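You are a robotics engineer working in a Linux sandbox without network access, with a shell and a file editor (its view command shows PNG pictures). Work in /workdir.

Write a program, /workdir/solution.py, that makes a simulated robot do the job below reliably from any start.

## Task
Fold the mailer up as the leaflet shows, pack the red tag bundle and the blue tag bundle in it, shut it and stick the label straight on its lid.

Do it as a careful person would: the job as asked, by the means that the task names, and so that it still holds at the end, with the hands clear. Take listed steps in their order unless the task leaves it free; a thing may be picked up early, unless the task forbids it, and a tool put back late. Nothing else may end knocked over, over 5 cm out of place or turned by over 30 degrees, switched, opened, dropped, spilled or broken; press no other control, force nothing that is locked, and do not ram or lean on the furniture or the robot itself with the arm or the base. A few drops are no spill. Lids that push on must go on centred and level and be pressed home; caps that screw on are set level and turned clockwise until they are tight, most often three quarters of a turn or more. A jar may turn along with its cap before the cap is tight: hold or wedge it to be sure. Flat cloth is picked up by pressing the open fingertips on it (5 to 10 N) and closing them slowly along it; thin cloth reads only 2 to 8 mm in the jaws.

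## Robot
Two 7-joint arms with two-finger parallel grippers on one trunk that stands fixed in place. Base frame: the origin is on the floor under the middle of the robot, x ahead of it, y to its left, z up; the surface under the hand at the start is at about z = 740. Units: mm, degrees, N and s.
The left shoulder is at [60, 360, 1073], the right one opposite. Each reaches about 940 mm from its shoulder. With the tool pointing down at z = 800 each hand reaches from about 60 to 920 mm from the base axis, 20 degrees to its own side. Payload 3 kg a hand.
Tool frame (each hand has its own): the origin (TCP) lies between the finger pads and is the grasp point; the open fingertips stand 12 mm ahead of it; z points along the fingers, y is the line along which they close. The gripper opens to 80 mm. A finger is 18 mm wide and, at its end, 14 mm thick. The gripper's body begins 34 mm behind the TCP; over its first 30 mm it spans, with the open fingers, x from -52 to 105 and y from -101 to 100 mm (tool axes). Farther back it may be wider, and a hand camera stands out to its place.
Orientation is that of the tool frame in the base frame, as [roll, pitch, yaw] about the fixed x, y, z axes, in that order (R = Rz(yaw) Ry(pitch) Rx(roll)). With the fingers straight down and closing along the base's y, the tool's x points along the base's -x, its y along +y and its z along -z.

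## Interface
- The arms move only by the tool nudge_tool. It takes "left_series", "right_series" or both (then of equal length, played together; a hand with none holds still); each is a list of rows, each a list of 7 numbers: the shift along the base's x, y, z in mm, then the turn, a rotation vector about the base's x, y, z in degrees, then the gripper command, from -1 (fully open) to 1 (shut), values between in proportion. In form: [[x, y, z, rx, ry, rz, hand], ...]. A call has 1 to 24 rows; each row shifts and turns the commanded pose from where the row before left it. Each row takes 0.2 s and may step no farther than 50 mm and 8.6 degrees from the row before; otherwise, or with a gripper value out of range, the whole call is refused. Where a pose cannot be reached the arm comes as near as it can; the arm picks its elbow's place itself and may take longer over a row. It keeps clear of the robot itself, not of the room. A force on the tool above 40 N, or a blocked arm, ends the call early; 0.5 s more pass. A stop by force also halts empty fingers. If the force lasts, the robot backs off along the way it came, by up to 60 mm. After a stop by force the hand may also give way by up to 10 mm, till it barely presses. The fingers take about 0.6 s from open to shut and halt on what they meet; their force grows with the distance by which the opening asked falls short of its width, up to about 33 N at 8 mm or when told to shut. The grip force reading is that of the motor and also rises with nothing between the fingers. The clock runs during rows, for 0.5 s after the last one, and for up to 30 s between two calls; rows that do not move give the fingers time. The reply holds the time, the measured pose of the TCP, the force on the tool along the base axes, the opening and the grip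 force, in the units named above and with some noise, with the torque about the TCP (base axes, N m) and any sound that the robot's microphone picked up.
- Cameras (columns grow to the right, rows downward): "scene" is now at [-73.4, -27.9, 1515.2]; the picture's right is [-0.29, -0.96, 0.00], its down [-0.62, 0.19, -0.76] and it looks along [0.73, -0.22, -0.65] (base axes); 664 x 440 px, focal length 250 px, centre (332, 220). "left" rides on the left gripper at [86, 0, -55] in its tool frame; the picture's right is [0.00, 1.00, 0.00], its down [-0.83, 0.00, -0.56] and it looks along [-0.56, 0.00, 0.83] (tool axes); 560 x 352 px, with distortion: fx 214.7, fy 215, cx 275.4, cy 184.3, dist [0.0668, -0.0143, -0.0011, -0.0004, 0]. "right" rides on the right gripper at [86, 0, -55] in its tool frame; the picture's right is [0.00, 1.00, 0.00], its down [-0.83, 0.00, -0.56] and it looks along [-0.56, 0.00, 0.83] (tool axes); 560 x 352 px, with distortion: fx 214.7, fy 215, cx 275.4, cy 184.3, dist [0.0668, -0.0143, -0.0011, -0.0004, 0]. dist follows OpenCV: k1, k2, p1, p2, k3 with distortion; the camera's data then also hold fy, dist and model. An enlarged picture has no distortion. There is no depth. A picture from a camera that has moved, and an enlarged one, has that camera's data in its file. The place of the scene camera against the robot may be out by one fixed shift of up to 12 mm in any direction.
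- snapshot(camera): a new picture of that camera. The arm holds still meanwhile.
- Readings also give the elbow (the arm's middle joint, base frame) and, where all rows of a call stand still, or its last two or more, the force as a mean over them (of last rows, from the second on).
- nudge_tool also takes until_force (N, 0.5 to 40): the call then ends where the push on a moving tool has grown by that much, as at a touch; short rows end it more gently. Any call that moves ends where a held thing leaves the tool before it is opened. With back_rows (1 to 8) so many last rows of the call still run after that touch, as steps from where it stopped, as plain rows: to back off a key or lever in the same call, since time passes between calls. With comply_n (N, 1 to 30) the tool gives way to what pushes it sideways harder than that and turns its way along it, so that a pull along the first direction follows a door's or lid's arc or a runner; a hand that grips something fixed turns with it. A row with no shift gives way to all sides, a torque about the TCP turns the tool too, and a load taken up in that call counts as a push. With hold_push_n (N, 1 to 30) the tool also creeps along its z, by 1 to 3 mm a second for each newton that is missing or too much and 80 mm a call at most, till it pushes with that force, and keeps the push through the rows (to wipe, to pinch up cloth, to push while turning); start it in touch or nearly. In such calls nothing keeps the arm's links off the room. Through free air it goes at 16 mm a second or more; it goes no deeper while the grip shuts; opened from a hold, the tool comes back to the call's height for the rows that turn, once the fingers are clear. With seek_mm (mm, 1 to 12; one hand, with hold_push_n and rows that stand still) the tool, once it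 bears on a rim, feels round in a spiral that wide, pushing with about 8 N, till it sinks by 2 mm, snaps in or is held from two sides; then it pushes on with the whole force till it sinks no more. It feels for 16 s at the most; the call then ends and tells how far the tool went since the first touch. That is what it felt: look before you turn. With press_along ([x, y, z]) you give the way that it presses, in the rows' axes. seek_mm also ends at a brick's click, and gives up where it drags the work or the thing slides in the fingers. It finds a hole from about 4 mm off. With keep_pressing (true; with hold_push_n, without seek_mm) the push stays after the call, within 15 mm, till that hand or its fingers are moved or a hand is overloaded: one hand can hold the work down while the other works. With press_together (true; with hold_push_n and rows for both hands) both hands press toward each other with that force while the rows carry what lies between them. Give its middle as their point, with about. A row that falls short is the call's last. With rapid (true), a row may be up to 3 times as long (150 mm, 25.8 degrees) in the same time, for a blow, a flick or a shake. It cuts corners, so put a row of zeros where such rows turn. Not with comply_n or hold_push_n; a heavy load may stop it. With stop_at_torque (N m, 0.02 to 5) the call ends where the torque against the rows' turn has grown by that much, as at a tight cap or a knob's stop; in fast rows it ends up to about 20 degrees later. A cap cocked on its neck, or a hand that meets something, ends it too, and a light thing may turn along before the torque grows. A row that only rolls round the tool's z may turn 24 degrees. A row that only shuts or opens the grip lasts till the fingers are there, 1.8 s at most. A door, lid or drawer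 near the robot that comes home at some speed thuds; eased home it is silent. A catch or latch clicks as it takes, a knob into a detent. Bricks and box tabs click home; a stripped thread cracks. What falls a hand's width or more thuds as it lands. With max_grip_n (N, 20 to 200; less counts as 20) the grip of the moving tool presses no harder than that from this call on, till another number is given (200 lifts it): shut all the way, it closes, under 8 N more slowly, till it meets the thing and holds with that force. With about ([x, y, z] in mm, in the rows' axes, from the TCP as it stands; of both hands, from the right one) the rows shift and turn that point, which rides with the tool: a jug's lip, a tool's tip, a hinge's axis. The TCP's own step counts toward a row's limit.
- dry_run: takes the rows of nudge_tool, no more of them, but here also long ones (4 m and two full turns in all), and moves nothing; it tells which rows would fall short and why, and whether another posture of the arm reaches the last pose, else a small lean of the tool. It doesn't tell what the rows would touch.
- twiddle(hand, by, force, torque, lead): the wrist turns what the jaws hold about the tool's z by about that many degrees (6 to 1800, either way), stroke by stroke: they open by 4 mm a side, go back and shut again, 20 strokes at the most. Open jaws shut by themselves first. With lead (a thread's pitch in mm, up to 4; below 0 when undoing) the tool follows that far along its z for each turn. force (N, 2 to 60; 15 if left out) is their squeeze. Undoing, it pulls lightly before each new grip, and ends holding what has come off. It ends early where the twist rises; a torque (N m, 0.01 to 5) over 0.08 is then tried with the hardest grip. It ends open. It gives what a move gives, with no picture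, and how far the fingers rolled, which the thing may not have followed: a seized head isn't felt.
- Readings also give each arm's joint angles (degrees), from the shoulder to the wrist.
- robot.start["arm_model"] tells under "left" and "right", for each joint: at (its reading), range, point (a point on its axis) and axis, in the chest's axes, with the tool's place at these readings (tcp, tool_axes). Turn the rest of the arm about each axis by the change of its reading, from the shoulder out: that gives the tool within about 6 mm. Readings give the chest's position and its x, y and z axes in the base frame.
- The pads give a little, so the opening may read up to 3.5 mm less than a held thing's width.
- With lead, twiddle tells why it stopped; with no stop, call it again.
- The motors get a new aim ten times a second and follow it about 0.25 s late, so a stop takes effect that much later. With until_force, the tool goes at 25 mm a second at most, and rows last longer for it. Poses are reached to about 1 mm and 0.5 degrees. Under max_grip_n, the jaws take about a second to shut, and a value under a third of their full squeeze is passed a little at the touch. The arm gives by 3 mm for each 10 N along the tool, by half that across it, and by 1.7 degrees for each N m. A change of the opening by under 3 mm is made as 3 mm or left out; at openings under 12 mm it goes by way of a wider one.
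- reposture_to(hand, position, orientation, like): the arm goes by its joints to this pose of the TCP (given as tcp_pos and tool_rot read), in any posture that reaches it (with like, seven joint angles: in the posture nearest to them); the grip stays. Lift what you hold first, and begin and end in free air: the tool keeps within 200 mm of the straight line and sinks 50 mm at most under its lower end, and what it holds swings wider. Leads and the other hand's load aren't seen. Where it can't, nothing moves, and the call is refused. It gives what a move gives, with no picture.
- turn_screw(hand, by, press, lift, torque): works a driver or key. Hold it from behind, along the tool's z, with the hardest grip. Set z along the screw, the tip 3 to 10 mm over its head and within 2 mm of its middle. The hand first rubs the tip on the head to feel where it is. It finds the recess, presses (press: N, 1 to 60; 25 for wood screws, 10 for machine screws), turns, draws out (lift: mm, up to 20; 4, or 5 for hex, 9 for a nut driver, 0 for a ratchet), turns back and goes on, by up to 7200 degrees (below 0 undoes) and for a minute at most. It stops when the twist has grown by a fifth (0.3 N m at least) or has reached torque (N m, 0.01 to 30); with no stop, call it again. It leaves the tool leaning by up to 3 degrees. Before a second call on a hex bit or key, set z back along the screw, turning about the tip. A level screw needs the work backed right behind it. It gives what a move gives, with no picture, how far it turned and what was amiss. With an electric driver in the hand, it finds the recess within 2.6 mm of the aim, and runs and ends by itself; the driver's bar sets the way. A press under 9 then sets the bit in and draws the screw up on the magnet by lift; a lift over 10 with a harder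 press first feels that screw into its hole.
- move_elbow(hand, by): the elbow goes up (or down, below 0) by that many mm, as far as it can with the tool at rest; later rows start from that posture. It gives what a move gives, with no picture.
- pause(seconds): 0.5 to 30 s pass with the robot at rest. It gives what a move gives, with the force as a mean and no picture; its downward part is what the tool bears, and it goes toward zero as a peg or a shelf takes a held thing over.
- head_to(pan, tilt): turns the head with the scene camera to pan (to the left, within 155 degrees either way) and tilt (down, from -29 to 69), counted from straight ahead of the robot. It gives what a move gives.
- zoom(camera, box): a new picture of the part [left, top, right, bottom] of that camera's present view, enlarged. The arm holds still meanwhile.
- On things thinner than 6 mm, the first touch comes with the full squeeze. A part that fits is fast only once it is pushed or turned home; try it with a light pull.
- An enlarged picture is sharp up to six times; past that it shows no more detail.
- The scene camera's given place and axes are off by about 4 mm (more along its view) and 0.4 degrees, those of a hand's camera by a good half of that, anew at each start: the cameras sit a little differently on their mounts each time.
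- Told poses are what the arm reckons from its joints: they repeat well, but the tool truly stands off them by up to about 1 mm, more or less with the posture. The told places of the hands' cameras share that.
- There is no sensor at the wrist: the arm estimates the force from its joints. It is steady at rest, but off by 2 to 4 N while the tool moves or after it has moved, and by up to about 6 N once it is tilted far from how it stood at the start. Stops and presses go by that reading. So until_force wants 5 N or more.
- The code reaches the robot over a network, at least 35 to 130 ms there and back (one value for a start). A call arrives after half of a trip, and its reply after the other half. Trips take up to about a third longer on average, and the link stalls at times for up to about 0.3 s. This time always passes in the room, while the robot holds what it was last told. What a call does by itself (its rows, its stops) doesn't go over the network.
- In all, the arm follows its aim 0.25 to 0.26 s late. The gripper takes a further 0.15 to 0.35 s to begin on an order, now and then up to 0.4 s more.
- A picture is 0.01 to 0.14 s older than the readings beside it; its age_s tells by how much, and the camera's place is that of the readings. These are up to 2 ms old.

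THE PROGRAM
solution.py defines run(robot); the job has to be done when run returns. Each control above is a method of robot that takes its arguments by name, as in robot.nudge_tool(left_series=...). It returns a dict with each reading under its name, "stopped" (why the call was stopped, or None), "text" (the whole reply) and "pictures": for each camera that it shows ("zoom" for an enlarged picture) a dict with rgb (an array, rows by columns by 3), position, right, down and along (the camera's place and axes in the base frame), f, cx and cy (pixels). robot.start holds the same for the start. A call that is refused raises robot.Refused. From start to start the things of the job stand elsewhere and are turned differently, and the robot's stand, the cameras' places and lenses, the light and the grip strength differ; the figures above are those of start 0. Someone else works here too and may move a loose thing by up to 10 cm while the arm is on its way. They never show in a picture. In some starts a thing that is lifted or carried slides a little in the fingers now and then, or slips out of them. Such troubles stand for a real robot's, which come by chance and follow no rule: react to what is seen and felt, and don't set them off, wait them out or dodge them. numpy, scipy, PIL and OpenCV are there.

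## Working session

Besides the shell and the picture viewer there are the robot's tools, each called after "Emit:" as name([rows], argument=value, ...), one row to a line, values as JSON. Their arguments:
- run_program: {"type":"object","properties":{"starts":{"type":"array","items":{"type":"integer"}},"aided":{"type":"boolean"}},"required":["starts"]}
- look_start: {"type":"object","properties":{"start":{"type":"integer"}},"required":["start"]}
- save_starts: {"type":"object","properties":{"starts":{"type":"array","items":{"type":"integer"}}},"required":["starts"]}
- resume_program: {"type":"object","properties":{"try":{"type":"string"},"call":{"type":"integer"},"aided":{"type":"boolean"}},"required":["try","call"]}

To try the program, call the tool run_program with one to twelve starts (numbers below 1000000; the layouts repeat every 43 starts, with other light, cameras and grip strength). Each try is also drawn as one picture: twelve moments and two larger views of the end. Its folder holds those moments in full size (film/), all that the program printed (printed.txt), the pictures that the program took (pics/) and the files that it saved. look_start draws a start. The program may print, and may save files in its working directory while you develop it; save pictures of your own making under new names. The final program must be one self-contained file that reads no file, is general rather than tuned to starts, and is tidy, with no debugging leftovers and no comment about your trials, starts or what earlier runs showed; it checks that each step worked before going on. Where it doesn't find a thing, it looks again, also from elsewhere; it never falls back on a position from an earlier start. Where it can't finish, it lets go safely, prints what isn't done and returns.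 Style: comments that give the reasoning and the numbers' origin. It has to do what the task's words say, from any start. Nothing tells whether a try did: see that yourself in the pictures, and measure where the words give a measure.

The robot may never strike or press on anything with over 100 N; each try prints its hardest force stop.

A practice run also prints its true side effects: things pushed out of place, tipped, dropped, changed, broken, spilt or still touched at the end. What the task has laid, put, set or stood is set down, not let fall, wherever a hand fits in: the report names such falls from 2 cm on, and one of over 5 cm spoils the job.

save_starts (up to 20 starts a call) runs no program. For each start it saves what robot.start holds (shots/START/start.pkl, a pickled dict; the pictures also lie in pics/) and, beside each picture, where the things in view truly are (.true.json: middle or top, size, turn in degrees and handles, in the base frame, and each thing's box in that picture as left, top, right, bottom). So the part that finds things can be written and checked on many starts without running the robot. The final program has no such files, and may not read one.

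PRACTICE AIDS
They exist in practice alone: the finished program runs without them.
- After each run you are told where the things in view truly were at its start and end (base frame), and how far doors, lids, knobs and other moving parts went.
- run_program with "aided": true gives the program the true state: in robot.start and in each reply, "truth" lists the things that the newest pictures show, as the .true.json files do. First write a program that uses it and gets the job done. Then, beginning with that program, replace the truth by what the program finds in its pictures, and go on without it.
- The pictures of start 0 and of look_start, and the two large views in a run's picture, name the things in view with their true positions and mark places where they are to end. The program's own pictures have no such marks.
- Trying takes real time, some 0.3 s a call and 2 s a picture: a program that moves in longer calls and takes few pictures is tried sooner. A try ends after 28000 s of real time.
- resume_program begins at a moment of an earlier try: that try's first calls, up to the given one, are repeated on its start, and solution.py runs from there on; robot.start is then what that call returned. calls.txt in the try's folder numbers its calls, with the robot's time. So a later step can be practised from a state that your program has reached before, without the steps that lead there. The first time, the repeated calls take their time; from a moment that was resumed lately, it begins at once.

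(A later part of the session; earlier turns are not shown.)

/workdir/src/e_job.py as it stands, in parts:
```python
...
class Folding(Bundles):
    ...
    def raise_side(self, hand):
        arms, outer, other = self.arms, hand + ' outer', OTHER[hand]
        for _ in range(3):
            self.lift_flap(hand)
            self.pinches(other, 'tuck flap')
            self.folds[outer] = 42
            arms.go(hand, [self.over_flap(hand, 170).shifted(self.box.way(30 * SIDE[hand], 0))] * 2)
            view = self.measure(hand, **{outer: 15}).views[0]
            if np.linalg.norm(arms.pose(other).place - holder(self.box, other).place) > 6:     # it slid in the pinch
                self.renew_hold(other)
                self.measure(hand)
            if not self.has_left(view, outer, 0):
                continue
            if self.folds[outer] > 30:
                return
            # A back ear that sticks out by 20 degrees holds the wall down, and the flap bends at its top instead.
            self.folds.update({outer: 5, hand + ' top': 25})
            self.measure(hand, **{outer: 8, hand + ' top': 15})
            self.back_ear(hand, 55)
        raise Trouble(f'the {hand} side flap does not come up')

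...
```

Emit:
resume_program(try="234_start543", call=218, aided=true)

```text
start 543: the program ran to its end; ended at 502 s after 37 calls; force stops 0; side effects: order box flap is still touched; picture: runs/240_start543/film.png
truly, at the start (base frame, mm): mailer middle [488.0, -134.0, 741.0], turned 76.0 degrees; red tag bundle middle [499.0, 140.0, 748.0], turned 61.0 degrees; mailer inside top [484.0, -133.0, 743.0], turned 76.0 degrees; blue tag bundle middle [663.0, 161.0, 748.0], turned -44.0 degrees; label middle [439.0, -499.0, 815.0], turned -62.0 degrees; mailer right inner wall middle [533.0, 40.0, 741.0], turned to 0.0 degrees (shut 90.0, open 0.0); mailer right wall top middle [525.0, 10.0, 741.0], turned to 0.0 degrees (shut 90.0, open 0.0); mailer right outer wall middle [517.0, -21.0, 741.0], turned to -0.0 degrees (shut 90.0, open 0.0); mailer right back ear middle [436.0, -9.0, 741.0], turned to 0.0 degrees (shut 90.0, open 0.0); mailer right front ear middle [594.0, -50.0, 741.0], turned to -0.0 degrees (shut 90.0, open 0.0); mailer left front ear middle [539.0, -260.0, 741.0], turned to -0.0 degrees (shut 90.0, open 0.0); mailer left wall top middle [451.0, -279.0, 741.0], turned to 0.0 degrees (shut 90.0, open 0.0); mailer left inner wall middle [443.0, -309.0, 741.0], turned to 0.0 degrees (shut 90.0, open 0.0); label feeder middle [475.0, -480.0, 777.0], turned -62.0 degrees; mailer left outer wall middle [459.0, -248.0, 741.0], turned to -0.0 degrees (shut 90.0, open 0.0); mailer right lid wing middle [353.0, 1.0, 741.0], turned to 0.0 degrees (shut 90.0, open 0.0)
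truly, at the end (base frame, mm): mailer middle [458.0, -52.0, 742.0], turned -108.0 degrees; red tag bundle middle [657.0, 340.0, 748.0], turned 180.0 degrees; mailer inside top [462.0, -54.0, 744.0], turned -108.0 degrees; blue tag bundle middle [654.0, 420.0, 748.0], turned 0.0 degrees; label middle [439.0, -499.0, 815.0], turned -62.0 degrees; mailer left outer wall middle [486.0, 32.0, 771.0], turned to 89.5 degrees (shut 90.0, open 0.0); mailer left inner wall middle [484.0, 25.0, 771.0], turned to 88.9 degrees (shut 90.0, open 0.0); mailer left wall top middle [485.0, 29.0, 799.0], turned to 90.4 degrees (shut 90.0, open 0.0); mailer left front ear middle [456.0, 38.0, 770.0], turned to 89.5 degrees (shut 90.0, open 0.0); mailer tuck flap middle [504.0, -68.0, 928.0], turned to -2.6 degrees (shut 90.0, open 0.0); mailer front wall middle [407.0, -36.0, 770.0], turned to 89.3 degrees (shut 90.0, open 0.0); mailer lid middle [507.0, -69.0, 851.0], turned to 4.3 degrees (shut 90.0, open 0.0); mailer right lid wing middle [478.0, -162.0, 852.0], turned to -1.2 degrees (shut 90.0, open 0.0); mailer back wall middle [510.0, -69.0, 771.0], turned to 89.4 degrees (shut 90.0, open 0.0); mailer right wall top middle [432.0, -134.0, 799.0], turned to 88.5 degrees (shut 90.0, open 0.0); mailer right inner wall middle [433.0, -130.0, 771.0], turned to 90.8 degrees (shut 90.0, open 0.0)
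truly, parts that move: mailer right inner wall turns from 90 (shut) to 0 (open) degrees: 0 at the start, 0 to 90.8 on the way, 90.8 at the end; mailer right wall top turns from 90 (shut) to 0 (open) degrees: 0 at the start, 0 to 88.5 on the way, 88.5 at the end; mailer right outer wall turns from 90 (shut) to 0 (open) degrees: -0 at the start, -0 to 89.5 on the way, 89.5 at the end; mailer right back ear turns from 90 (shut) to 0 (open) degrees: 0 at the start, 0 to 89.5 on the way, 89.5 at the end; mailer right front ear turns from 90 (shut) to 0 (open) degrees: -0 at the start, -0 to 89.5 on the way, 89.5 at the end; mailer left front ear turns from 90 (shut) to 0 (open) degrees: -0 at the start, -0 to 89.5 on the way, 89.5 at the end; mailer left wall top turns from 90 (shut) to 0 (open) degrees: 0 at the start, -2.5 to 99 on the way, 90.4 at the end; mailer left inner wall turns from 90 (shut) to 0 (open) degrees: 0 at the start, -2.1 to 99.9 on the way, 88.9 at the end
225 lift_flap l
  227 measure l err 3.6,1.0,0.4 n190 b0.00 LO~15 | BW=89 LWT=27 L=5 RBE=90 RIW=91 ROW=90 RWT=88 TF=-3
  228 measure l err 3.1,0.1,0.2 n227 b0.00 LO~6 LT~27 | BW=89 LWT=27 L=5 RBE=90 RIW=91 ROW=90 RWT=88 TF=-3
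241 lift_flap l
  243 measure l err 3.5,-0.3,0.5 n114 b0.00 LO~34 | BW=89 LIW=3 LWT=28 L=5 RBE=90 RIW=91 ROW=90 RWT=88 TF=-3
243 raise_side l [ 1.1 -5.3 -1.1]
249 roll_side l
   !250 heard: click, click
  TAB l 10.2 z29.7 e0.7 F [2.8 0.8 0.6] w10.9 O89.7 T80.4 I99.9 tab82.0 b88.9 f88.9 l4.9
254 lock_side l
  > end l [-84.8  -8.2  44.8] e[ 0.2 -0.2  0.8] F[-0.3  0.2  1.4] w23.5 r [ 51.3  46.7 201.7] e[ 0.9 -0.3 -0.1] F[-1.4  0.8  1.6] w2.7 
       BW=89 FW=89 LBE=90 LFE=90 LIW=89 LOW=90 LWT=90 L=4 TF=-3 @2.9,-1.6,0.5 t0
```

```bash
cd /workdir; sed -i 's/if self.folds\[outer\] > 30:/if self.folds[outer] > 25:/' src/e_job.py; cat src/[a-y]_*.py > solution.py; python3 -m py_compile solution.py; awk 'length>120' solution.py; cp solution.py dev/plain_241.py; diff dev/plain_232.py solution.py
```

```text
1329c1329,1330
<     def back_ear(self, hand):
---
>     def back_ear(self, hand, start=-12):
>         """Push that side's back ear in from the fold `start`, so far that it springs back to about 82 degrees."""
1334c1335,1336
<             # -12 degrees on the plug on the hand's back passes in front of the wing.
---
>             # -12 degrees on the plug on the hand's back passes in front of the wing. At 130 degrees the hand
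>             # has reached the lid, and goes on along it.
1337c1339
<             radius, height = by((0, 90, 130), (42, 43, 42)), by((0, 20, 45), (24, 32, 36))
---
>             radius, height = by((0, 90, 130, 140), (42, 43, 42, 50)), by((0, 20, 45), (24, 32, 36))
1342c1344
<         outside = push(-12).shifted(box.way(60 * s, 0, 45))
---
>         outside = push(start).shifted(box.way(60 * s, 0, 45) if start < 0 else box.way(10 * s, -30, 90))
1345,1346c1347,1348
<         arms.settle(hand, push(-12))
<         arms.go(hand, [push(fold) for fold in steps(-12, 128, 6)])
---
>         arms.settle(hand, push(start))
>         arms.go(hand, [push(fold) for fold in (*steps(start, 128, 6), *steps(128, 136, 3))])
1348c1350
<         arms.go(hand, [push(fold) for fold in steps(128, 70, 10)] + [push(70).shifted(box.way(10 * s, -30, 90))])
---
>         arms.go(hand, [push(fold) for fold in steps(136, 70, 8)] + [push(70).shifted(box.way(10 * s, -30, 90))])
1377c1379
<             self.folds.update({back: 75, front: 88})
---
>             self.folds.update({back: 82, front: 88})
1391a1394,1396
>         # 6 degrees would do, but a box that turns in the pinch by 4 takes its flap 20 mm away and 30 mm down.
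>         # A flap that is bent at the wall's top has its edge up already, and nearer to the crease.
>         tip, radius = (0, 104) if self.folds.get(hand + ' top', 0) > 15 else (10, 120)
1395c1400
<             return section.arc(120, fold, -35, opening, -opening / 2, TIP - 24, pitch)
---
>             return section.arc(radius, fold, -35, opening, -opening / 2, TIP - 24, pitch)
1398,1399c1403
<         # 6 degrees would do, but a box that turns in the pinch by 4 takes its flap 20 mm away and 30 mm down.
<         arms.move(**{hand: hook(234), other: tipped(10)})
---
>         arms.move(**{hand: hook(234), other: tipped(tip)})
1402c1406
<                      other: [tipped(deg) for deg in steps(10, 0, 1.5)] + [held]})
---
>                      other: [tipped(deg) for deg in steps(tip, 0, 1.5)] + [held]})
1418c1422,1424
<             if self.has_left(view, outer, 0):
---
>             if not self.has_left(view, outer, 0):
>                 continue
>             if self.folds[outer] > 25:
1419a1426,1429
>             # A back ear that sticks out by 20 degrees holds the wall down, and the flap bends at its top instead.
>             self.folds.update({outer: 5, hand + ' top': 25})
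>             self.measure(hand, **{outer: 8, hand + ' top': 15})
>             self.back_ear(hand, 55)
1802c1812
<         fit = fit_label(self.measure('right').views[0], self.label_place(), LID_TOP)
---
>         view, place = self.measure('right').views[0], self.label_place()
1804c1814,1817
<         if fit.support < 20 or fit.frame.gap(self.label_place(), 50) > 15:
---
>         # The label has 10 mm to spare before it would stand out over the lid's front or back edge.
>         fit = max((fit_label(view, Frame(*place(0, y)[:2], place.yaw), LID_TOP) for y in (0, -16, 16)),
>                   key=lambda fit: fit.support)
>         if fit.support < 20 or abs(place.to_own(fit.frame.origin)[1]) > 10 or fit.frame.gap(place, 50) > 15:
```

Emit:
run_program(starts=[544,545,546,547,548,549,550,551,552,553,554,555])

```text
start 544: the program ran to its end; ended at 759 s after 370 calls; force stops 1, the hardest at 40 N; side effects: none; picture: runs/241_start544/film.png
truly, at the start (base frame, mm): mailer middle [503.0, -114.0, 741.0], turned -146.0 degrees; red tag bundle middle [615.0, 179.0, 748.0], turned 125.0 degrees; mailer inside top [505.0, -117.0, 743.0], turned -146.0 degrees; blue tag bundle middle [448.0, 304.0, 748.0], turned 102.0 degrees; label middle [506.0, -463.0, 815.0], turned -108.0 degrees; mailer right lid wing middle [514.0, -305.0, 741.0], turned to 0.0 degrees (shut 90.0, open 0.0); label feeder middle [545.0, -475.0, 777.0], turned -108.0 degrees; mailer right back ear middle [458.0, -242.0, 741.0], turned to 0.0 degrees (shut 90.0, open 0.0); mailer lid middle [595.0, -250.0, 741.0], turned to -0.0 degrees (shut 90.0, open 0.0); mailer tuck flap middle [638.0, -314.0, 741.0], turned to -0.0 degrees (shut 90.0, open 0.0);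 mailer back wall middle [549.0, -183.0, 741.0], turned to -0.0 degrees (shut 90.0, open 0.0); mailer right outer wall middle [406.0, -180.0, 741.0], turned to -0.0 degrees (shut 90.0, open 0.0); mailer right wall top middle [380.0, -198.0, 741.0], turned to 0.0 degrees (shut 90.0, open 0.0); mailer right inner wall middle [354.0, -215.0, 741.0], turned to 0.0 degrees (shut 90.0, open 0.0); mailer left lid wing middle [676.0, -195.0, 741.0], turned to 0.0 degrees (shut 90.0, open 0.0); mailer left back ear middle [638.0, -121.0, 741.0], turned to 0.0 degrees (shut 90.0, open 0.0)
truly, at the end (base frame, mm): mailer middle [601.0, -68.0, 741.0], turned -108.0 degrees; red tag bundle middle [596.0, -99.0, 751.0], turned 161.0 degrees; mailer inside top [605.0, -69.0, 743.0], turned -108.0 degrees; blue tag bundle middle [616.0, -40.0, 751.0], turned 162.0 degrees; label middle [594.0, -88.0, 799.0], turned -107.0 degrees; head plate middle [540.0, 447.0, 758.0], turned 0.0 degrees; label feeder middle [545.0, -475.0, 777.0], turned -108.0 degrees; stripper plate middle [540.0, 525.0, 756.0], turned 0.0 degrees; plate rest middle [540.0, 486.0, 746.0], turned -90.0 degrees; hole punch middle [575.0, 620.0, 770.0], turned -90.0 degrees; stop pin middle [620.0, 620.0, 788.0], turned -90.0 degrees; punch block middle [575.0, 620.0, 762.0], turned -90.0 degrees; mailer right wall top middle [575.0, -149.0, 799.0], turned to 89.9 degrees (shut 90.0, open 0.0); stop pin middle [665.0, 620.0, 788.0], turned -90.0 degrees; mailer right outer wall middle [573.0, -152.0, 770.0], turned to 89.5 degrees (shut 90.0, open 0.0); mailer right front ear middle [545.0, -139.0, 769.0], turned to 89.5 degrees (shut 90.0, open 0.0)
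truly, parts that move: mailer right lid wing turns from 90 (shut) to 0 (open) degrees: 0 at the start, -1.3 to 159.6 on the way, 88.9 at the end; mailer right back ear turns from 90 (shut) to 0 (open) degrees: 0 at the start, -6.7 to 137 on the way, 89.5 at the end; mailer lid turns from 90 (shut) to 0 (open) degrees: -0 at the start, -46.5 to 91.5 on the way, 91.5 at the end; mailer tuck flap turns from 90 (shut) to 0 (open) degrees: -0 at the start, -16.4 to 119.2 on the way, 88 at the end; mailer back wall turns from 90 (shut) to 0 (open) degrees: -0 at the start, -0 to 91.3 on the way, 91 at the end; mailer right outer wall turns from 90 (shut) to 0 (open) degrees: -0 at the start, -5 to 90.4 on the way, 89.5 at the end; mailer right wall top turns from 90 (shut) to 0 (open) degrees: 0 at the start, -2 to 96.6 on the way, 89.9 at the end; mailer right inner wall turns from 90 (shut) to 0 (open) degrees: 0 at the start, -1.6 to 100.1 on the way, 89.3 at the end

start 545: the program ran to its end; ended at 763 s after 371 calls; force stops 2, the hardest at 40 N; side effects: none; picture: runs/241_start545/film.png
truly, at the start (base frame, mm): mailer middle [576.0, -16.0, 741.0], turned -60.0 degrees; red tag bundle middle [516.0, 302.0, 748.0], turned 23.0 degrees; mailer inside top [580.0, -14.0, 743.0], turned -60.0 degrees; blue tag bundle middle [661.0, 292.0, 748.0], turned -96.0 degrees; label middle [725.0, -357.0, 815.0], turned -51.0 degrees; mailer left inner wall middle [487.0, 141.0, 741.0], turned to 0.0 degrees (shut 90.0, open 0.0); head plate middle [640.0, 447.0, 758.0], turned 0.0 degrees; mailer left back ear middle [593.0, 119.0, 741.0], turned to 0.0 degrees (shut 90.0, open 0.0); mailer left wall top middle [503.0, 114.0, 741.0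], turned to 0.0 degrees (shut 90.0, open 0.0); mailer left lid wing middle [671.0, 151.0, 741.0], turned to 0.0 degrees (shut 90.0, open 0.0); mailer left outer wall middle [518.0, 86.0, 741.0], turned to -0.0 degrees (shut 90.0, open 0.0); plate rest middle [640.0, 486.0, 746.0], turned -90.0 degrees; mailer right front ear middle [559.0, -150.0, 741.0], turned to -0.0 degrees (shut 90.0, open 0.0); mailer right inner wall middle [665.0, -172.0, 741.0], turned to 0.0 degrees (shut 90.0, open 0.0); mailer right wall top middle [650.0, -145.0, 741.0], turned to 0.0 degrees (shut 90.0, open 0.0); label feeder middle [757.0, -332.0, 777.0], turned -51.0 degrees
truly, at the end (base frame, mm): mailer middle [609.0, -61.0, 741.0], turned -108.0 degrees; red tag bundle middle [603.0, -91.0, 751.0], turned -18.0 degrees; mailer inside top [612.0, -62.0, 743.0], turned -108.0 degrees; blue tag bundle middle [621.0, -34.0, 751.0], turned -16.0 degrees; label middle [602.0, -84.0, 798.0], turned -108.0 degrees; hole punch middle [585.0, 620.0, 770.0], turned -90.0 degrees; head plate middle [640.0, 447.0, 758.0], turned 0.0 degrees; stripper plate middle [640.0, 525.0, 756.0], turned 0.0 degrees; plate rest middle [640.0, 486.0, 746.0], turned -90.0 degrees; hole punch middle [630.0, 620.0, 770.0], turned -90.0 degrees; mailer right wall top middle [582.0, -142.0, 799.0], turned to 88.1 degrees (shut 90.0, open 0.0); hole punch middle [675.0, 620.0, 770.0], turned -90.0 degrees; mailer right outer wall middle [581.0, -145.0, 770.0], turned to 89.5 degrees (shut 90.0, open 0.0); mailer right front ear middle [553.0, -132.0, 769.0], turned to 89.5 degrees (shut 90.0, open 0.0); mailer right lid wing middle [585.0, -135.0, 775.0], turned to 88.9 degrees (shut 90.0, open 0.0); mailer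 right inner wall middle [584.0, -138.0, 771.0], turned to 91.1 degrees (shut 90.0, open 0.0)
truly, parts that move: mailer left inner wall turns from 90 (shut) to 0 (open) degrees: 0 at the start, -2.3 to 111.9 on the way, 88.5 at the end; mailer left back ear turns from 90 (shut) to 0 (open) degrees: 0 at the start, -1.2 to 139.7 on the way, 89.5 at the end; mailer left wall top turns from 90 (shut) to 0 (open) degrees: 0 at the start, -2.7 to 99.4 on the way, 90.8 at the end; mailer left lid wing turns from 90 (shut) to 0 (open) degrees: 0 at the start, -1.3 to 160.9 on the way, 89.6 at the end; mailer left outer wall turns from 90 (shut) to 0 (open) degrees: -0 at the start, -6 to 90.4 on the way, 89.5 at the end; mailer right front ear turns from 90 (shut) to 0 (open) degrees: -0 at the start, -60.2 to 143.6 on the way, 89.5 at the end; mailer right inner wall turns from 90 (shut) to 0 (open) degrees: 0 at the start, -2.1 to 111.2 on the way, 91.1 at the end; mailer right wall top turns from 90 (shut) to 0 (open) degrees: 0 at the start, -2.5 to 93.4 on the way, 88.1 at the end

start 546: the program ran to its end; ended at 816 s after 388 calls; force stops 3, the hardest at 49 N; side effects: none; picture: runs/241_start546/film.png
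truly, at the start (base frame, mm): mailer middle [413.0, -104.0, 741.0], turned -43.0 degrees; red tag bundle middle [339.0, 216.0, 748.0], turned -159.0 degrees; mailer inside top [416.0, -101.0, 743.0], turned -43.0 degrees; blue tag bundle middle [463.0, 331.0, 748.0], turned -8.0 degrees; label middle [497.0, -407.0, 815.0], turned -81.0 degrees; label feeder middle [537.0, -401.0, 777.0], turned -81.0 degrees; mailer right inner wall middle [544.0, -228.0, 741.0], turned to 0.0 degrees (shut 90.0, open 0.0); mailer right wall top middle [521.0, -206.0, 741.0], turned to 0.0 degrees (shut 90.0, open 0.0); mailer right front ear middle [436.0, -238.0, 741.0], turned to -0.0 degrees (shut 90.0, open 0.0); mailer right outer wall middle [498.0, -185.0, 741.0], turned to -0.0 degrees (shut 90.0, open 0.0); mailer right back ear middle [548.0, -120.0, 741.0], turned to 0.0 degrees (shut 90.0, open 0.0); mailer tuck flap middle [579.0, 71.0, 741.0], turned to -0.0 degrees (shut 90.0, open 0.0); mailer left lid wing middle [455.0, 82.0, 741.0], turned to 0.0 degrees (shut 90.0, open 0.0); mailer front wall middle [357.0, -164.0, 741.0], turned to 0.0 degrees (shut 90.0, open 0.0); mailer lid middle [526.0, 15.0, 741.0], turned to -0.0 degrees (shut 90.0, open 0.0); mailer leaflet middle [771.0, 5.0, 873.0], turned -91.0 degrees
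truly, at the end (base frame, mm): mailer middle [479.0, -33.0, 741.0], turned -104.0 degrees; red tag bundle middle [476.0, -65.0, 751.0], turned 165.0 degrees; mailer inside top [483.0, -34.0, 743.0], turned -104.0 degrees; blue tag bundle middle [491.0, -9.0, 751.0], turned -14.0 degrees; label middle [473.0, -52.0, 798.0], turned -104.0 degrees; label feeder middle [537.0, -401.0, 777.0], turned -81.0 degrees; stop pin middle [470.0, 620.0, 788.0], turned -90.0 degrees; head plate middle [390.0, 447.0, 758.0], turned 0.0 degrees; stop pin middle [515.0, 620.0, 788.0], turned -90.0 degrees; stripper plate middle [390.0, 525.0, 756.0], turned 0.0 degrees; plate rest middle [390.0, 486.0, 746.0], turned -90.0 degrees; hole punch middle [380.0, 620.0, 770.0], turned -90.0 degrees; punch block middle [425.0, 620.0, 762.0], turned -90.0 degrees; hole punch middle [335.0, 620.0, 770.0], turned -90.0 degrees; mailer right wall top middle [458.0, -115.0, 799.0], turned to 89.2 degrees (shut 90.0, open 0.0); mailer right back ear middle [487.0, -122.0, 768.0], turned to 89.5 degrees (shut 90.0, open 0.0)
truly, parts that move: mailer right inner wall turns from 90 (shut) to 0 (open) degrees: 0 at the start, -2.1 to 99.5 on the way, 90.1 at the end; mailer right wall top turns from 90 (shut) to 0 (open) degrees: 0 at the start, -2.6 to 98.8 on the way, 89.2 at the end; mailer right front ear turns from 90 (shut) to 0 (open) degrees: -0 at the start, -71.1 to 151.5 on the way, 89.5 at the end; mailer right outer wall turns from 90 (shut) to 0 (open) degrees: -0 at the start, -5.7 to 90.5 on the way, 89.5 at the end; mailer right back ear turns from 90 (shut) to 0 (open) degrees: 0 at the start, -7.1 to 139.4 on the way, 89.5 at the end; mailer tuck flap turns from 90 (shut) to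 0 (open) degrees: -0 at the start, -16.3 to 118.1 on the way, 88 at the end; mailer left lid wing turns from 90 (shut) to 0 (open) degrees: 0 at the start, -1 to 156.9 on the way, 88.9 at the end; mailer front wall turns from 90 (shut) to 0 (open) degrees: 0 at the start, -0.2 to 160.7 on the way, 89.4 at the end

start 547: the program ran to its end; ended at 773 s after 385 calls; force stops 0; side effects: none; picture: runs/241_start547/film.png
truly, at the start (base frame, mm): mailer middle [608.0, -137.0, 741.0], turned 46.0 degrees; red tag bundle middle [538.0, 344.0, 748.0], turned -116.0 degrees; mailer inside top [606.0, -135.0, 743.0], turned 46.0 degrees; blue tag bundle middle [716.0, 241.0, 748.0], turned -28.0 degrees; label middle [608.0, -414.0, 815.0], turned -101.0 degrees; mailer left front ear middle [590.0, -272.0, 741.0], turned to -0.0 degrees (shut 90.0, open 0.0); label feeder middle [648.0, -422.0, 777.0], turned -101.0 degrees; mailer left outer wall middle [527.0, -221.0, 741.0], turned to -0.0 degrees (shut 90.0, open 0.0); mailer left wall top middle [504.0, -244.0, 741.0], turned to 0.0 degrees (shut 90.0, open 0.0); mailer front wall middle [667.0, -195.0, 741.0], turned to 0.0 degrees (shut 90.0, open 0.0); mailer left inner wall middle [482.0, -266.0, 741.0], turned to 0.0 degrees (shut 90.0, open 0.0); mailer left back ear middle [475.0, -158.0, 741.0], turned to 0.0 degrees (shut 90.0, open 0.0); mailer right lid wing middle [560.0, 47.0, 741.0], turned to 0.0 degrees (shut 90.0, open 0.0); head plate middle [590.0, 497.0, 758.0], turned 0.0 degrees; mailer back wall middle [549.0, -79.0, 741.0], turned to -0.0 degrees (shut 90.0, open 0.0); mailer right front ear middle [742.0, -117.0, 741.0], turned to -0.0 degrees (shut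 90.0, open 0.0)
truly, at the end (base frame, mm): mailer middle [601.0, -61.0, 741.0], turned -112.0 degrees; red tag bundle middle [594.0, -90.0, 751.0], turned -23.0 degrees; mailer inside top [605.0, -62.0, 743.0], turned -112.0 degrees; blue tag bundle middle [617.0, -36.0, 751.0], turned -23.0 degrees; label middle [594.0, -75.0, 798.0], turned -113.0 degrees; head plate middle [590.0, 497.0, 758.0], turned 0.0 degrees; label feeder middle [648.0, -422.0, 777.0], turned -101.0 degrees; plate rest middle [590.0, 536.0, 746.0], turned -90.0 degrees; stripper plate middle [590.0, 575.0, 756.0], turned 0.0 degrees; mailer right wall top middle [569.0, -140.0, 799.0], turned to 88.4 degrees (shut 90.0, open 0.0); mailer right outer wall middle [568.0, -143.0, 770.0], turned to 89.5 degrees (shut 90.0, open 0.0); mailer right lid wing middle [572.0, -133.0, 775.0], turned to 88.9 degrees (shut 90.0, open 0.0); mailer right front ear middle [540.0, -128.0, 769.0], turned to 89.5 degrees (shut 90.0, open 0.0); mailer right inner wall middle [570.0, -136.0, 771.0], turned to 90.9 degrees (shut 90.0, open 0.0); mailer right back ear middle [596.0, -151.0, 768.0], turned to 89.5 degrees (shut 90.0, open 0.0); punch block middle [625.0, 670.0, 762.0], turned -90.0 degrees
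truly, parts that move: mailer left front ear turns from 90 (shut) to 0 (open) degrees: -0 at the start, -70.4 to 152.9 on the way, 89.5 at the end; mailer left outer wall turns from 90 (shut) to 0 (open) degrees: -0 at the start, -4.6 to 90.4 on the way, 89.5 at the end; mailer left wall top turns from 90 (shut) to 0 (open) degrees: 0 at the start, -1.4 to 99.4 on the way, 90.3 at the end; mailer front wall turns from 90 (shut) to 0 (open) degrees: 0 at the start, 0 to 160.6 on the way, 89.4 at the end; mailer left inner wall turns from 90 (shut) to 0 (open) degrees: 0 at the start, -1.1 to 99.6 on the way, 88.9 at the end; mailer left back ear turns from 90 (shut) to 0 (open) degrees: 0 at the start, -1.2 to 141.5 on the way, 89.5 at the end; mailer right lid wing turns from 90 (shut) to 0 (open) degrees: 0 at the start, -1.3 to 156.4 on the way, 88.9 at the end; mailer back wall turns from 90 (shut) to 0 (open) degrees: -0 at the start, -0 to 91.3 on the way, 91 at the end

start 548: the program ran to its end; ended at 456 s after 232 calls; force stops 2, the hardest at 40 N; side effects: none; picture: runs/241_start548/film.png
truly, at the start (base frame, mm): mailer middle [653.0, -91.0, 741.0], turned 39.0 degrees; red tag bundle middle [558.0, 207.0, 748.0], turned -74.0 degrees; mailer inside top [650.0, -88.0, 743.0], turned 39.0 degrees; blue tag bundle middle [763.0, 221.0, 748.0], turned -38.0 degrees; label middle [772.0, -404.0, 815.0], turned -94.0 degrees; mailer right lid wing middle [627.0, 99.0, 741.0], turned to 0.0 degrees (shut 90.0, open 0.0); mailer tuck flap middle [502.0, 97.0, 741.0], turned to -0.0 degrees (shut 90.0, open 0.0); head plate middle [640.0, 397.0, 758.0], turned 0.0 degrees; mailer left front ear middle [618.0, -222.0,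 741.0], turned to -0.0 degrees (shut 90.0, open 0.0); mailer left inner wall middle [512.0, -203.0, 741.0], turned to 0.0 degrees (shut 90.0, open 0.0); mailer lid middle [551.0, 37.0, 741.0], turned to -0.0 degrees (shut 90.0, open 0.0); mailer left wall top middle [536.0, -184.0, 741.0], turned to 0.0 degrees (shut 90.0, open 0.0); plate rest middle [640.0, 436.0, 746.0], turned -90.0 degrees; mailer left outer wall middle [561.0, -164.0, 741.0], turned to -0.0 degrees (shut 90.0, open 0.0); mailer right back ear middle [687.0, 40.0, 741.0], turned to 0.0 degrees (shut 90.0, open 0.0); stripper plate middle [640.0, 475.0, 756.0], turned 0.0 degrees
truly, at the end (base frame, mm): mailer middle [691.0, -125.0, 741.0], turned -77.0 degrees; red tag bundle middle [486.0, 488.0, 748.0], turned -90.0 degrees; mailer inside top [695.0, -125.0, 743.0], turned -77.0 degrees; blue tag bundle middle [486.0, 375.0, 748.0], turned -90.0 degrees; label middle [772.0, -404.0, 815.0], turned -94.0 degrees; mailer tuck flap middle [690.0, -126.0, 916.0], turned to 1.4 degrees (shut 90.0, open 0.0); mailer lid middle [723.0, -118.0, 846.0], turned to 26.2 degrees (shut 90.0, open 0.0); mailer left lid wing middle [700.0, -23.0, 847.0], turned to -1.2 degrees (shut 90.0, open 0.0); mailer right lid wing middle [746.0, -213.0, 847.0], turned to -1.3 degrees (shut 90.0, open 0.0); mailer front wall middle [638.0, -138.0, 770.0], turned to 89.7 degrees (shut 90.0, open 0.0); mailer right wall top middle [711.0, -208.0, 799.0], turned to 89.5 degrees (shut 90.0, open 0.0); mailer left front ear middle [641.0, -47.0, 769.0], turned to 83.4 degrees (shut 90.0, open 0.0); mailer right front ear middle [681.0, -215.0, 769.0], turned to 89.5 degrees (shut 90.0, open 0.0); mailer left inner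 wall middle [650.0, 47.0, 765.0], turned to 0.9 degrees (shut 90.0, open 0.0); mailer right inner wall middle [710.0, -205.0, 771.0], turned to 89.8 degrees (shut 90.0, open 0.0); mailer right outer wall middle [712.0, -212.0, 770.0], turned to 89.5 degrees (shut 90.0, open 0.0)
truly, parts that move: mailer right lid wing turns from 90 (shut) to 0 (open) degrees: 0 at the start, -1.3 to 0.1 on the way, -1.3 at the end; mailer tuck flap turns from 90 (shut) to 0 (open) degrees: -0 at the start, -14.6 to 9.4 on the way, 1.4 at the end; mailer left front ear turns from 90 (shut) to 0 (open) degrees: -0 at the start, -72 to 146.7 on the way, 83.4 at the end; mailer left inner wall turns from 90 (shut) to 0 (open) degrees: 0 at the start, -1.8 to 1.6 on the way, 0.9 at the end; mailer lid turns from 90 (shut) to 0 (open) degrees: -0 at the start, -1.4 to 55.6 on the way, 26.2 at the end; mailer left wall top turns from 90 (shut) to 0 (open) degrees: 0 at the start, -2 to 2 on the way, 0.7 at the end; mailer left outer wall turns from 90 (shut) to 0 (open) degrees: -0 at the start, -5.4 to 16.5 on the way, 14.2 at the end; mailer right back ear turns from 90 (shut) to 0 (open) degrees: 0 at the start, -8.6 to 142 on the way, 89.5 at the end
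Stopped: the right hand has not got the tuck flap. Not done: the left wall, the lid's wings, the tuck flap, packing the bundles, shutting the lid, the label.

start 549: the program ran to its end; ended at 851 s after 407 calls; force stops 0; side effects: none; picture: runs/241_start549/film.png
truly, at the start (base frame, mm): mailer middle [642.0, 30.0, 741.0], turned 157.0 degrees; red tag bundle middle [541.0, 202.0, 748.0], turned -155.0 degrees; mailer inside top [641.0, 26.0, 743.0], turned 157.0 degrees; blue tag bundle middle [670.0, 255.0, 748.0], turned 73.0 degrees; label middle [650.0, -345.0, 815.0], turned -120.0 degrees; mailer right front ear middle [575.0, 147.0, 741.0], turned to -0.0 degrees (shut 90.0, open 0.0); mailer right inner wall middle [477.0, 101.0, 741.0], turned to 0.0 degrees (shut 90.0, open 0.0); mailer right wall top middle [506.0, 88.0, 741.0], turned to 0.0 degrees (shut 90.0, open 0.0); mailer right outer wall middle [535.0, 76.0, 741.0], turned to -0.0 degrees (shut 90.0, open 0.0); label feeder middle [685.0, -365.0, 777.0], turned -120.0 degrees; mailer front wall middle [675.0, 105.0, 741.0], turned to 0.0 degrees (shut 90.0, open 0.0); mailer right back ear middle [511.0, -2.0, 741.0], turned to 0.0 degrees (shut 90.0, open 0.0); mailer tuck flap middle [547.0, -191.0, 741.0], turned to -0.0 degrees (shut 90.0, open 0.0); mailer left lid wing middle [667.0, -160.0, 741.0], turned to 0.0 degrees (shut 90.0, open 0.0); mailer lid middle [578.0, -121.0, 741.0], turned to -0.0 degrees (shut 90.0, open 0.0); head plate middle [590.0, 497.0, 758.0], turned 0.0 degrees
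truly, at the end (base frame, mm): mailer middle [604.0, -52.0, 741.0], turned -114.0 degrees; red tag bundle middle [597.0, -83.0, 751.0], turned 156.0 degrees; mailer inside top [607.0, -54.0, 743.0], turned -114.0 degrees; blue tag bundle middle [621.0, -27.0, 751.0], turned 156.0 degrees; label middle [595.0, -69.0, 798.0], turned -114.0 degrees; head plate middle [590.0, 497.0, 758.0], turned 0.0 degrees; plate rest middle [590.0, 536.0, 746.0], turned -90.0 degrees; stripper plate middle [590.0, 575.0, 756.0], turned 0.0 degrees; label feeder middle [685.0, -365.0, 777.0], turned -120.0 degrees; mailer right wall top middle [570.0, -130.0, 799.0], turned to 88.5 degrees (shut 90.0, open 0.0); mailer right outer wall middle [568.0, -133.0, 770.0], turned to 89.5 degrees (shut 90.0, open 0.0); punch block middle [625.0, 670.0, 762.0], turned -90.0 degrees; mailer right lid wing middle [573.0, -124.0, 775.0], turned to 88.9 degrees (shut 90.0, open 0.0); mailer right back ear middle [597.0, -142.0, 768.0], turned to 89.5 degrees (shut 90.0, open 0.0); mailer right inner wall middle [571.0, -127.0, 771.0], turned to 90.8 degrees (shut 90.0, open 0.0); mailer right front ear middle [542.0, -118.0, 769.0], turned to 89.5 degrees (shut 90.0, open 0.0)
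truly, parts that move: mailer right front ear turns from 90 (shut) to 0 (open) degrees: -0 at the start, -70.1 to 156 on the way, 89.5 at the end; mailer right inner wall turns from 90 (shut) to 0 (open) degrees: 0 at the start, -1.1 to 109.5 on the way, 90.8 at the end; mailer right wall top turns from 90 (shut) to 0 (open) degrees: 0 at the start, -1.4 to 99.1 on the way, 88.5 at the end; mailer right outer wall turns from 90 (shut) to 0 (open) degrees: -0 at the start, -4.7 to 90.4 on the way, 89.5 at the end; mailer front wall turns from 90 (shut) to 0 (open) degrees: 0 at the start, 0 to 160.5 on the way, 89.4 at the end; mailer right back ear turns from 90 (shut) to 0 (open) degrees: 0 at the start, -6.7 to 142.8 on the way, 89.5 at the end; mailer tuck flap turns from 90 (shut) to 0 (open) degrees: -0 at the start, -15.9 to 128.7 on the way, 88 at the end; mailer left lid wing turns from 90 (shut) to 0 (open) degrees: 0 at the start, -1.4 to 158.6 on the way, 88.9 at the end

start 550: the program ran to its end; ended at 751 s after 356 calls; force stops 1, the hardest at 40 N; side effects: none; picture: runs/241_start550/film.png
truly, at the start (base frame, mm): mailer middle [488.0, -70.0, 741.0], turned -65.0 degrees; red tag bundle middle [451.0, 339.0, 748.0], turned 71.0 degrees; mailer inside top [492.0, -68.0, 743.0], turned -65.0 degrees; blue tag bundle middle [739.0, 231.0, 748.0], turned 16.0 degrees; label middle [650.0, -269.0, 815.0], turned -83.0 degrees; mailer right front ear middle [460.0, -202.0, 741.0], turned to -0.0 degrees (shut 90.0, open 0.0); mailer right wall top middle [550.0, -205.0, 741.0], turned to 0.0 degrees (shut 90.0, open 0.0); mailer right outer wall middle [537.0, -176.0, 741.0], turned to -0.0 degrees (shut 90.0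, open 0.0); mailer right inner wall middle [563.0, -233.0, 741.0], turned to 0.0 degrees (shut 90.0, open 0.0); mailer front wall middle [414.0, -104.0, 741.0], turned to 0.0 degrees (shut 90.0, open 0.0); mailer right back ear middle [607.0, -134.0, 741.0], turned to 0.0 degrees (shut 90.0, open 0.0); label feeder middle [690.0, -263.0, 777.0], turned -83.0 degrees; mailer left inner wall middle [413.0, 94.0, 741.0], turned to 0.0 degrees (shut 90.0, open 0.0); mailer back wall middle [563.0, -35.0, 741.0], turned to -0.0 degrees (shut 90.0, open 0.0); mailer left back ear middle [517.0, 63.0, 741.0], turned to 0.0 degrees (shut 90.0, open 0.0); mailer left wall top middle [426.0, 66.0, 741.0], turned to 0.0 degrees (shut 90.0, open 0.0)
truly, at the end (base frame, mm): mailer middle [587.0, 21.0, 741.0], turned -110.0 degrees; red tag bundle middle [581.0, -10.0, 751.0], turned 160.0 degrees; mailer inside top [591.0, 19.0, 743.0], turned -110.0 degrees; blue tag bundle middle [601.0, 47.0, 751.0], turned -17.0 degrees; label middle [581.0, 2.0, 798.0], turned -110.0 degrees; head plate middle [540.0, 497.0, 758.0], turned 0.0 degrees; plate rest middle [540.0, 536.0, 746.0], turned -90.0 degrees; stripper plate middle [540.0, 575.0, 756.0], turned 0.0 degrees; punch block middle [575.0, 670.0, 762.0], turned -90.0 degrees; label feeder middle [690.0, -263.0, 777.0], turned -83.0 degrees; mailer right wall top middle [557.0, -59.0, 799.0], turned to 86.9 degrees (shut 90.0, open 0.0); mailer right outer wall middle [556.0, -62.0, 770.0], turned to 89.5 degrees (shut 90.0, open 0.0); mailer right back ear middle [585.0, -69.0, 768.0], turned to 89.5 degrees (shut 90.0, open 0.0); mailer right inner wall middle [559.0, -56.0, 771.0], turned to 92.4 degrees (shut 90.0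, open 0.0); mailer right lid wing middle [561.0, -52.0, 775.0], turned to 88.9 degrees (shut 90.0, open 0.0); mailer right front ear middle [529.0, -49.0, 769.0], turned to 89.5 degrees (shut 90.0, open 0.0)
truly, parts that move: mailer right front ear turns from 90 (shut) to 0 (open) degrees: -0 at the start, -72.3 to 147.9 on the way, 89.5 at the end; mailer right wall top turns from 90 (shut) to 0 (open) degrees: 0 at the start, -1.6 to 99.2 on the way, 86.9 at the end; mailer right outer wall turns from 90 (shut) to 0 (open) degrees: -0 at the start, -4.7 to 90.4 on the way, 89.5 at the end; mailer right inner wall turns from 90 (shut) to 0 (open) degrees: 0 at the start, -1.3 to 111.5 on the way, 92.4 at the end; mailer front wall turns from 90 (shut) to 0 (open) degrees: 0 at the start, 0 to 161.1 on the way, 89.4 at the end; mailer right back ear turns from 90 (shut) to 0 (open) degrees: 0 at the start, -6.7 to 141.9 on the way, 89.5 at the end; mailer left inner wall turns from 90 (shut) to 0 (open) degrees: 0 at the start, -1.4 to 98.6 on the way, 88.7 at the end; mailer back wall turns from 90 (shut) to 0 (open) degrees: -0 at the start, -0 to 91.3 on the way, 91 at the end

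start 551: the program ran to its end; ended at 848 s after 409 calls; force stops 5, the hardest at 40 N; side effects: none; picture: runs/241_start551/film.png
truly, at the start (base frame, mm): mailer middle [684.0, -133.0, 741.0], turned 6.0 degrees; red tag bundle middle [765.0, 275.0, 748.0], turned 85.0 degrees; mailer inside top [684.0, -129.0, 743.0], turned 6.0 degrees; blue tag bundle middle [541.0, 167.0, 748.0], turned -75.0 degrees; label middle [618.0, -477.0, 815.0], turned -61.0 degrees; mailer left front ear middle [584.0, -225.0, 741.0], turned to -0.0 degrees (shut 90.0, open 0.0); mailer left inner wall middle [505.0, -151.0, 741.0], turned to 0.0 degrees (shut 90.0, open 0.0); mailer tuck flap middle [660.0, 106.0, 741.0], turned to -0.0 degrees (shut 90.0, open 0.0); mailer left lid wing middle [571.0, 20.0, 741.0], turned to 0.0 degrees (shut 90.0, open 0.0); mailer left wall top middle [536.0, -148.0, 741.0], turned to 0.0 degrees (shut 90.0, open 0.0); label feeder middle [654.0, -457.0, 777.0], turned -61.0 degrees; mailer left outer wall middle [568.0, -145.0, 741.0], turned to -0.0 degrees (shut 90.0, open 0.0); mailer lid middle [668.0, 30.0, 741.0], turned to -0.0 degrees (shut 90.0, open 0.0); mailer front wall middle [692.0, -215.0, 741.0], turned to 0.0 degrees (shut 90.0, open 0.0); mailer left back ear middle [568.0, -63.0, 741.0], turned to 0.0 degrees (shut 90.0, open 0.0); head plate middle [640.0, 447.0, 758.0], turned 0.0 degrees
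truly, at the end (base frame, mm): mailer middle [591.0, -53.0, 741.0], turned -109.0 degrees; red tag bundle middle [582.0, -84.0, 751.0], turned 161.0 degrees; mailer inside top [595.0, -54.0, 743.0], turned -109.0 degrees; blue tag bundle middle [605.0, -27.0, 751.0], turned -16.0 degrees; label middle [585.0, -73.0, 798.0], turned -109.0 degrees; hole punch middle [585.0, 620.0, 770.0], turned -90.0 degrees; head plate middle [640.0, 447.0, 758.0], turned 0.0 degrees; label feeder middle [654.0, -457.0, 777.0], turned -61.0 degrees; stripper plate middle [640.0, 525.0, 756.0], turned 0.0 degrees; plate rest middle [640.0, 486.0, 746.0], turned -90.0 degrees; hole punch middle [630.0, 620.0, 770.0], turned -90.0 degrees; mailer right wall top middle [564.0, -133.0, 799.0], turned to 87.1 degrees (shut 90.0, open 0.0); hole punch middle [675.0, 620.0, 770.0], turned -90.0 degrees; mailer right outer wall middle [563.0, -136.0, 770.0], turned to 89.5 degrees (shut 90.0, open 0.0); mailer right front ear middle [535.0, -123.0, 769.0], turned to 89.5 degrees (shut 90.0, open 0.0); mailer right lid wing middle [567.0, -126.0, 775.0], turned to 89.3 degrees (shut 90.0, open 0.0)
truly, parts that move: mailer left front ear turns from 90 (shut) to 0 (open) degrees: -0 at the start, -55.5 to 155.1 on the way, 89.5 at the end; mailer left inner wall turns from 90 (shut) to 0 (open) degrees: 0 at the start, -2.5 to 111.9 on the way, 90.1 at the end; mailer tuck flap turns from 90 (shut) to 0 (open) degrees: -0 at the start, -16.6 to 119.6 on the way, 88 at the end; mailer left lid wing turns from 90 (shut) to 0 (open) degrees: 0 at the start, -1.4 to 162.7 on the way, 91.2 at the end; mailer left wall top turns from 90 (shut) to 0 (open) degrees: 0 at the start, -2.9 to 99.4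 on the way, 89.2 at the end; mailer left outer wall turns from 90 (shut) to 0 (open) degrees: -0 at the start, -6.2 to 90.4 on the way, 89.5 at the end; mailer lid turns from 90 (shut) to 0 (open) degrees: -0 at the start, -45.3 to 91.5 on the way, 91.5 at the end; mailer front wall turns from 90 (shut) to 0 (open) degrees: 0 at the start, 0 to 156.5 on the way, 89.4 at the end

start 552: the program ran to its end; ended at 787 s after 378 calls; force stops 3, the hardest at 40 N; side effects: none; picture: runs/241_start552/film.png
truly, at the start (base frame, mm): mailer middle [616.0, -176.0, 741.0], turned -109.0 degrees; red tag bundle middle [647.0, 236.0, 748.0], turned -16.0 degrees; mailer inside top [620.0, -177.0, 743.0], turned -109.0 degrees; blue tag bundle middle [697.0, 64.0, 748.0], turned -164.0 degrees; label middle [563.0, -539.0, 815.0], turned -69.0 degrees; mailer right inner wall middle [558.0, -346.0, 741.0], turned to 0.0 degrees (shut 90.0, open 0.0); label feeder middle [601.0, -524.0, 777.0], turned -69.0 degrees; mailer right wall top middle [568.0, -317.0, 741.0], turned to 0.0 degrees (shut 90.0, open 0.0); mailer right outer wall middle [578.0, -286.0, 741.0], turned to -0.0 degrees (shut 90.0, open 0.0); mailer right front ear middle [504.0, -252.0, 741.0], turned to -0.0 degrees (shut 90.0, open 0.0); mailer right back ear middle [658.0, -304.0, 741.0], turned to 0.0 degrees (shut 90.0, open 0.0); mailer left front ear middle [574.0, -47.0, 741.0], turned to -0.0 degrees (shut 90.0, open 0.0); mailer right lid wing middle [740.0, -321.0, 741.0], turned to 0.0 degrees (shut 90.0, open 0.0); mailer left inner wall middle [674.0, -5.0, 741.0], turned to 0.0 degrees (shut 90.0, open 0.0); mailer left wall top middle [664.0, -35.0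, 741.0], turned to 0.0 degrees (shut 90.0, open 0.0); mailer front wall middle [538.0, -149.0, 741.0], turned to 0.0 degrees (shut 90.0, open 0.0)
truly, at the end (base frame, mm): mailer middle [611.0, -69.0, 741.0], turned -108.0 degrees; red tag bundle middle [603.0, -98.0, 751.0], turned -19.0 degrees; mailer inside top [614.0, -71.0, 743.0], turned -108.0 degrees; blue tag bundle middle [622.0, -40.0, 751.0], turned 162.0 degrees; label middle [604.0, -90.0, 799.0], turned -109.0 degrees; hole punch middle [585.0, 570.0, 770.0], turned -90.0 degrees; hole punch middle [630.0, 570.0, 770.0], turned -90.0 degrees; stripper plate middle [640.0, 475.0, 756.0], turned 0.0 degrees; label feeder middle [601.0, -524.0, 777.0], turned -68.0 degrees; head plate middle [640.0, 397.0, 758.0], turned 0.0 degrees; plate rest middle [640.0, 436.0, 746.0], turned -90.0 degrees; hole punch middle [675.0, 570.0, 770.0], turned -90.0 degrees; mailer right wall top middle [585.0, -151.0, 799.0], turned to 88.7 degrees (shut 90.0, open 0.0); punch block middle [675.0, 570.0, 762.0], turned -90.0 degrees; mailer right outer wall middle [584.0, -154.0, 770.0], turned to 89.5 degrees (shut 90.0, open 0.0); stop pin middle [720.0, 570.0, 788.0], turned -90.0 degrees
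truly, parts that move: mailer right inner wall turns from 90 (shut) to 0 (open) degrees: 0 at the start, -2.1 to 102.9 on the way, 90.6 at the end; mailer right wall top turns from 90 (shut) to 0 (open) degrees: 0 at the start, -2.5 to 93.2 on the way, 88.7 at the end; mailer right outer wall turns from 90 (shut) to 0 (open) degrees: -0 at the start, -5.7 to 90.4 on the way, 89.5 at the end; mailer right front ear turns from 90 (shut) to 0 (open) degrees: -0 at the start, -64.6 to 144.8 on the way, 89.5 at the end; mailer right back ear turns from 90 (shut) to 0 (open) degrees: 0 at the start, -7.3 to 142 on the way, 89.5 at the end; mailer left front ear turns from 90 (shut) to 0 (open) degrees: -0 at the start, -64.6 to 152.9 on the way, 89.5 at the end; mailer right lid wing turns from 90 (shut) to 0 (open) degrees: 0 at the start, -1.4 to 158.7 on the way, 88.9 at the end; mailer left inner wall turns from 90 (shut) to 0 (open) degrees: 0 at the start, -2.7 to 111.7 on the way, 89 at the end

start 553: the program ran to its end; ended at 712 s after 345 calls; force stops 0; side effects: none; picture: runs/241_start553/film.png
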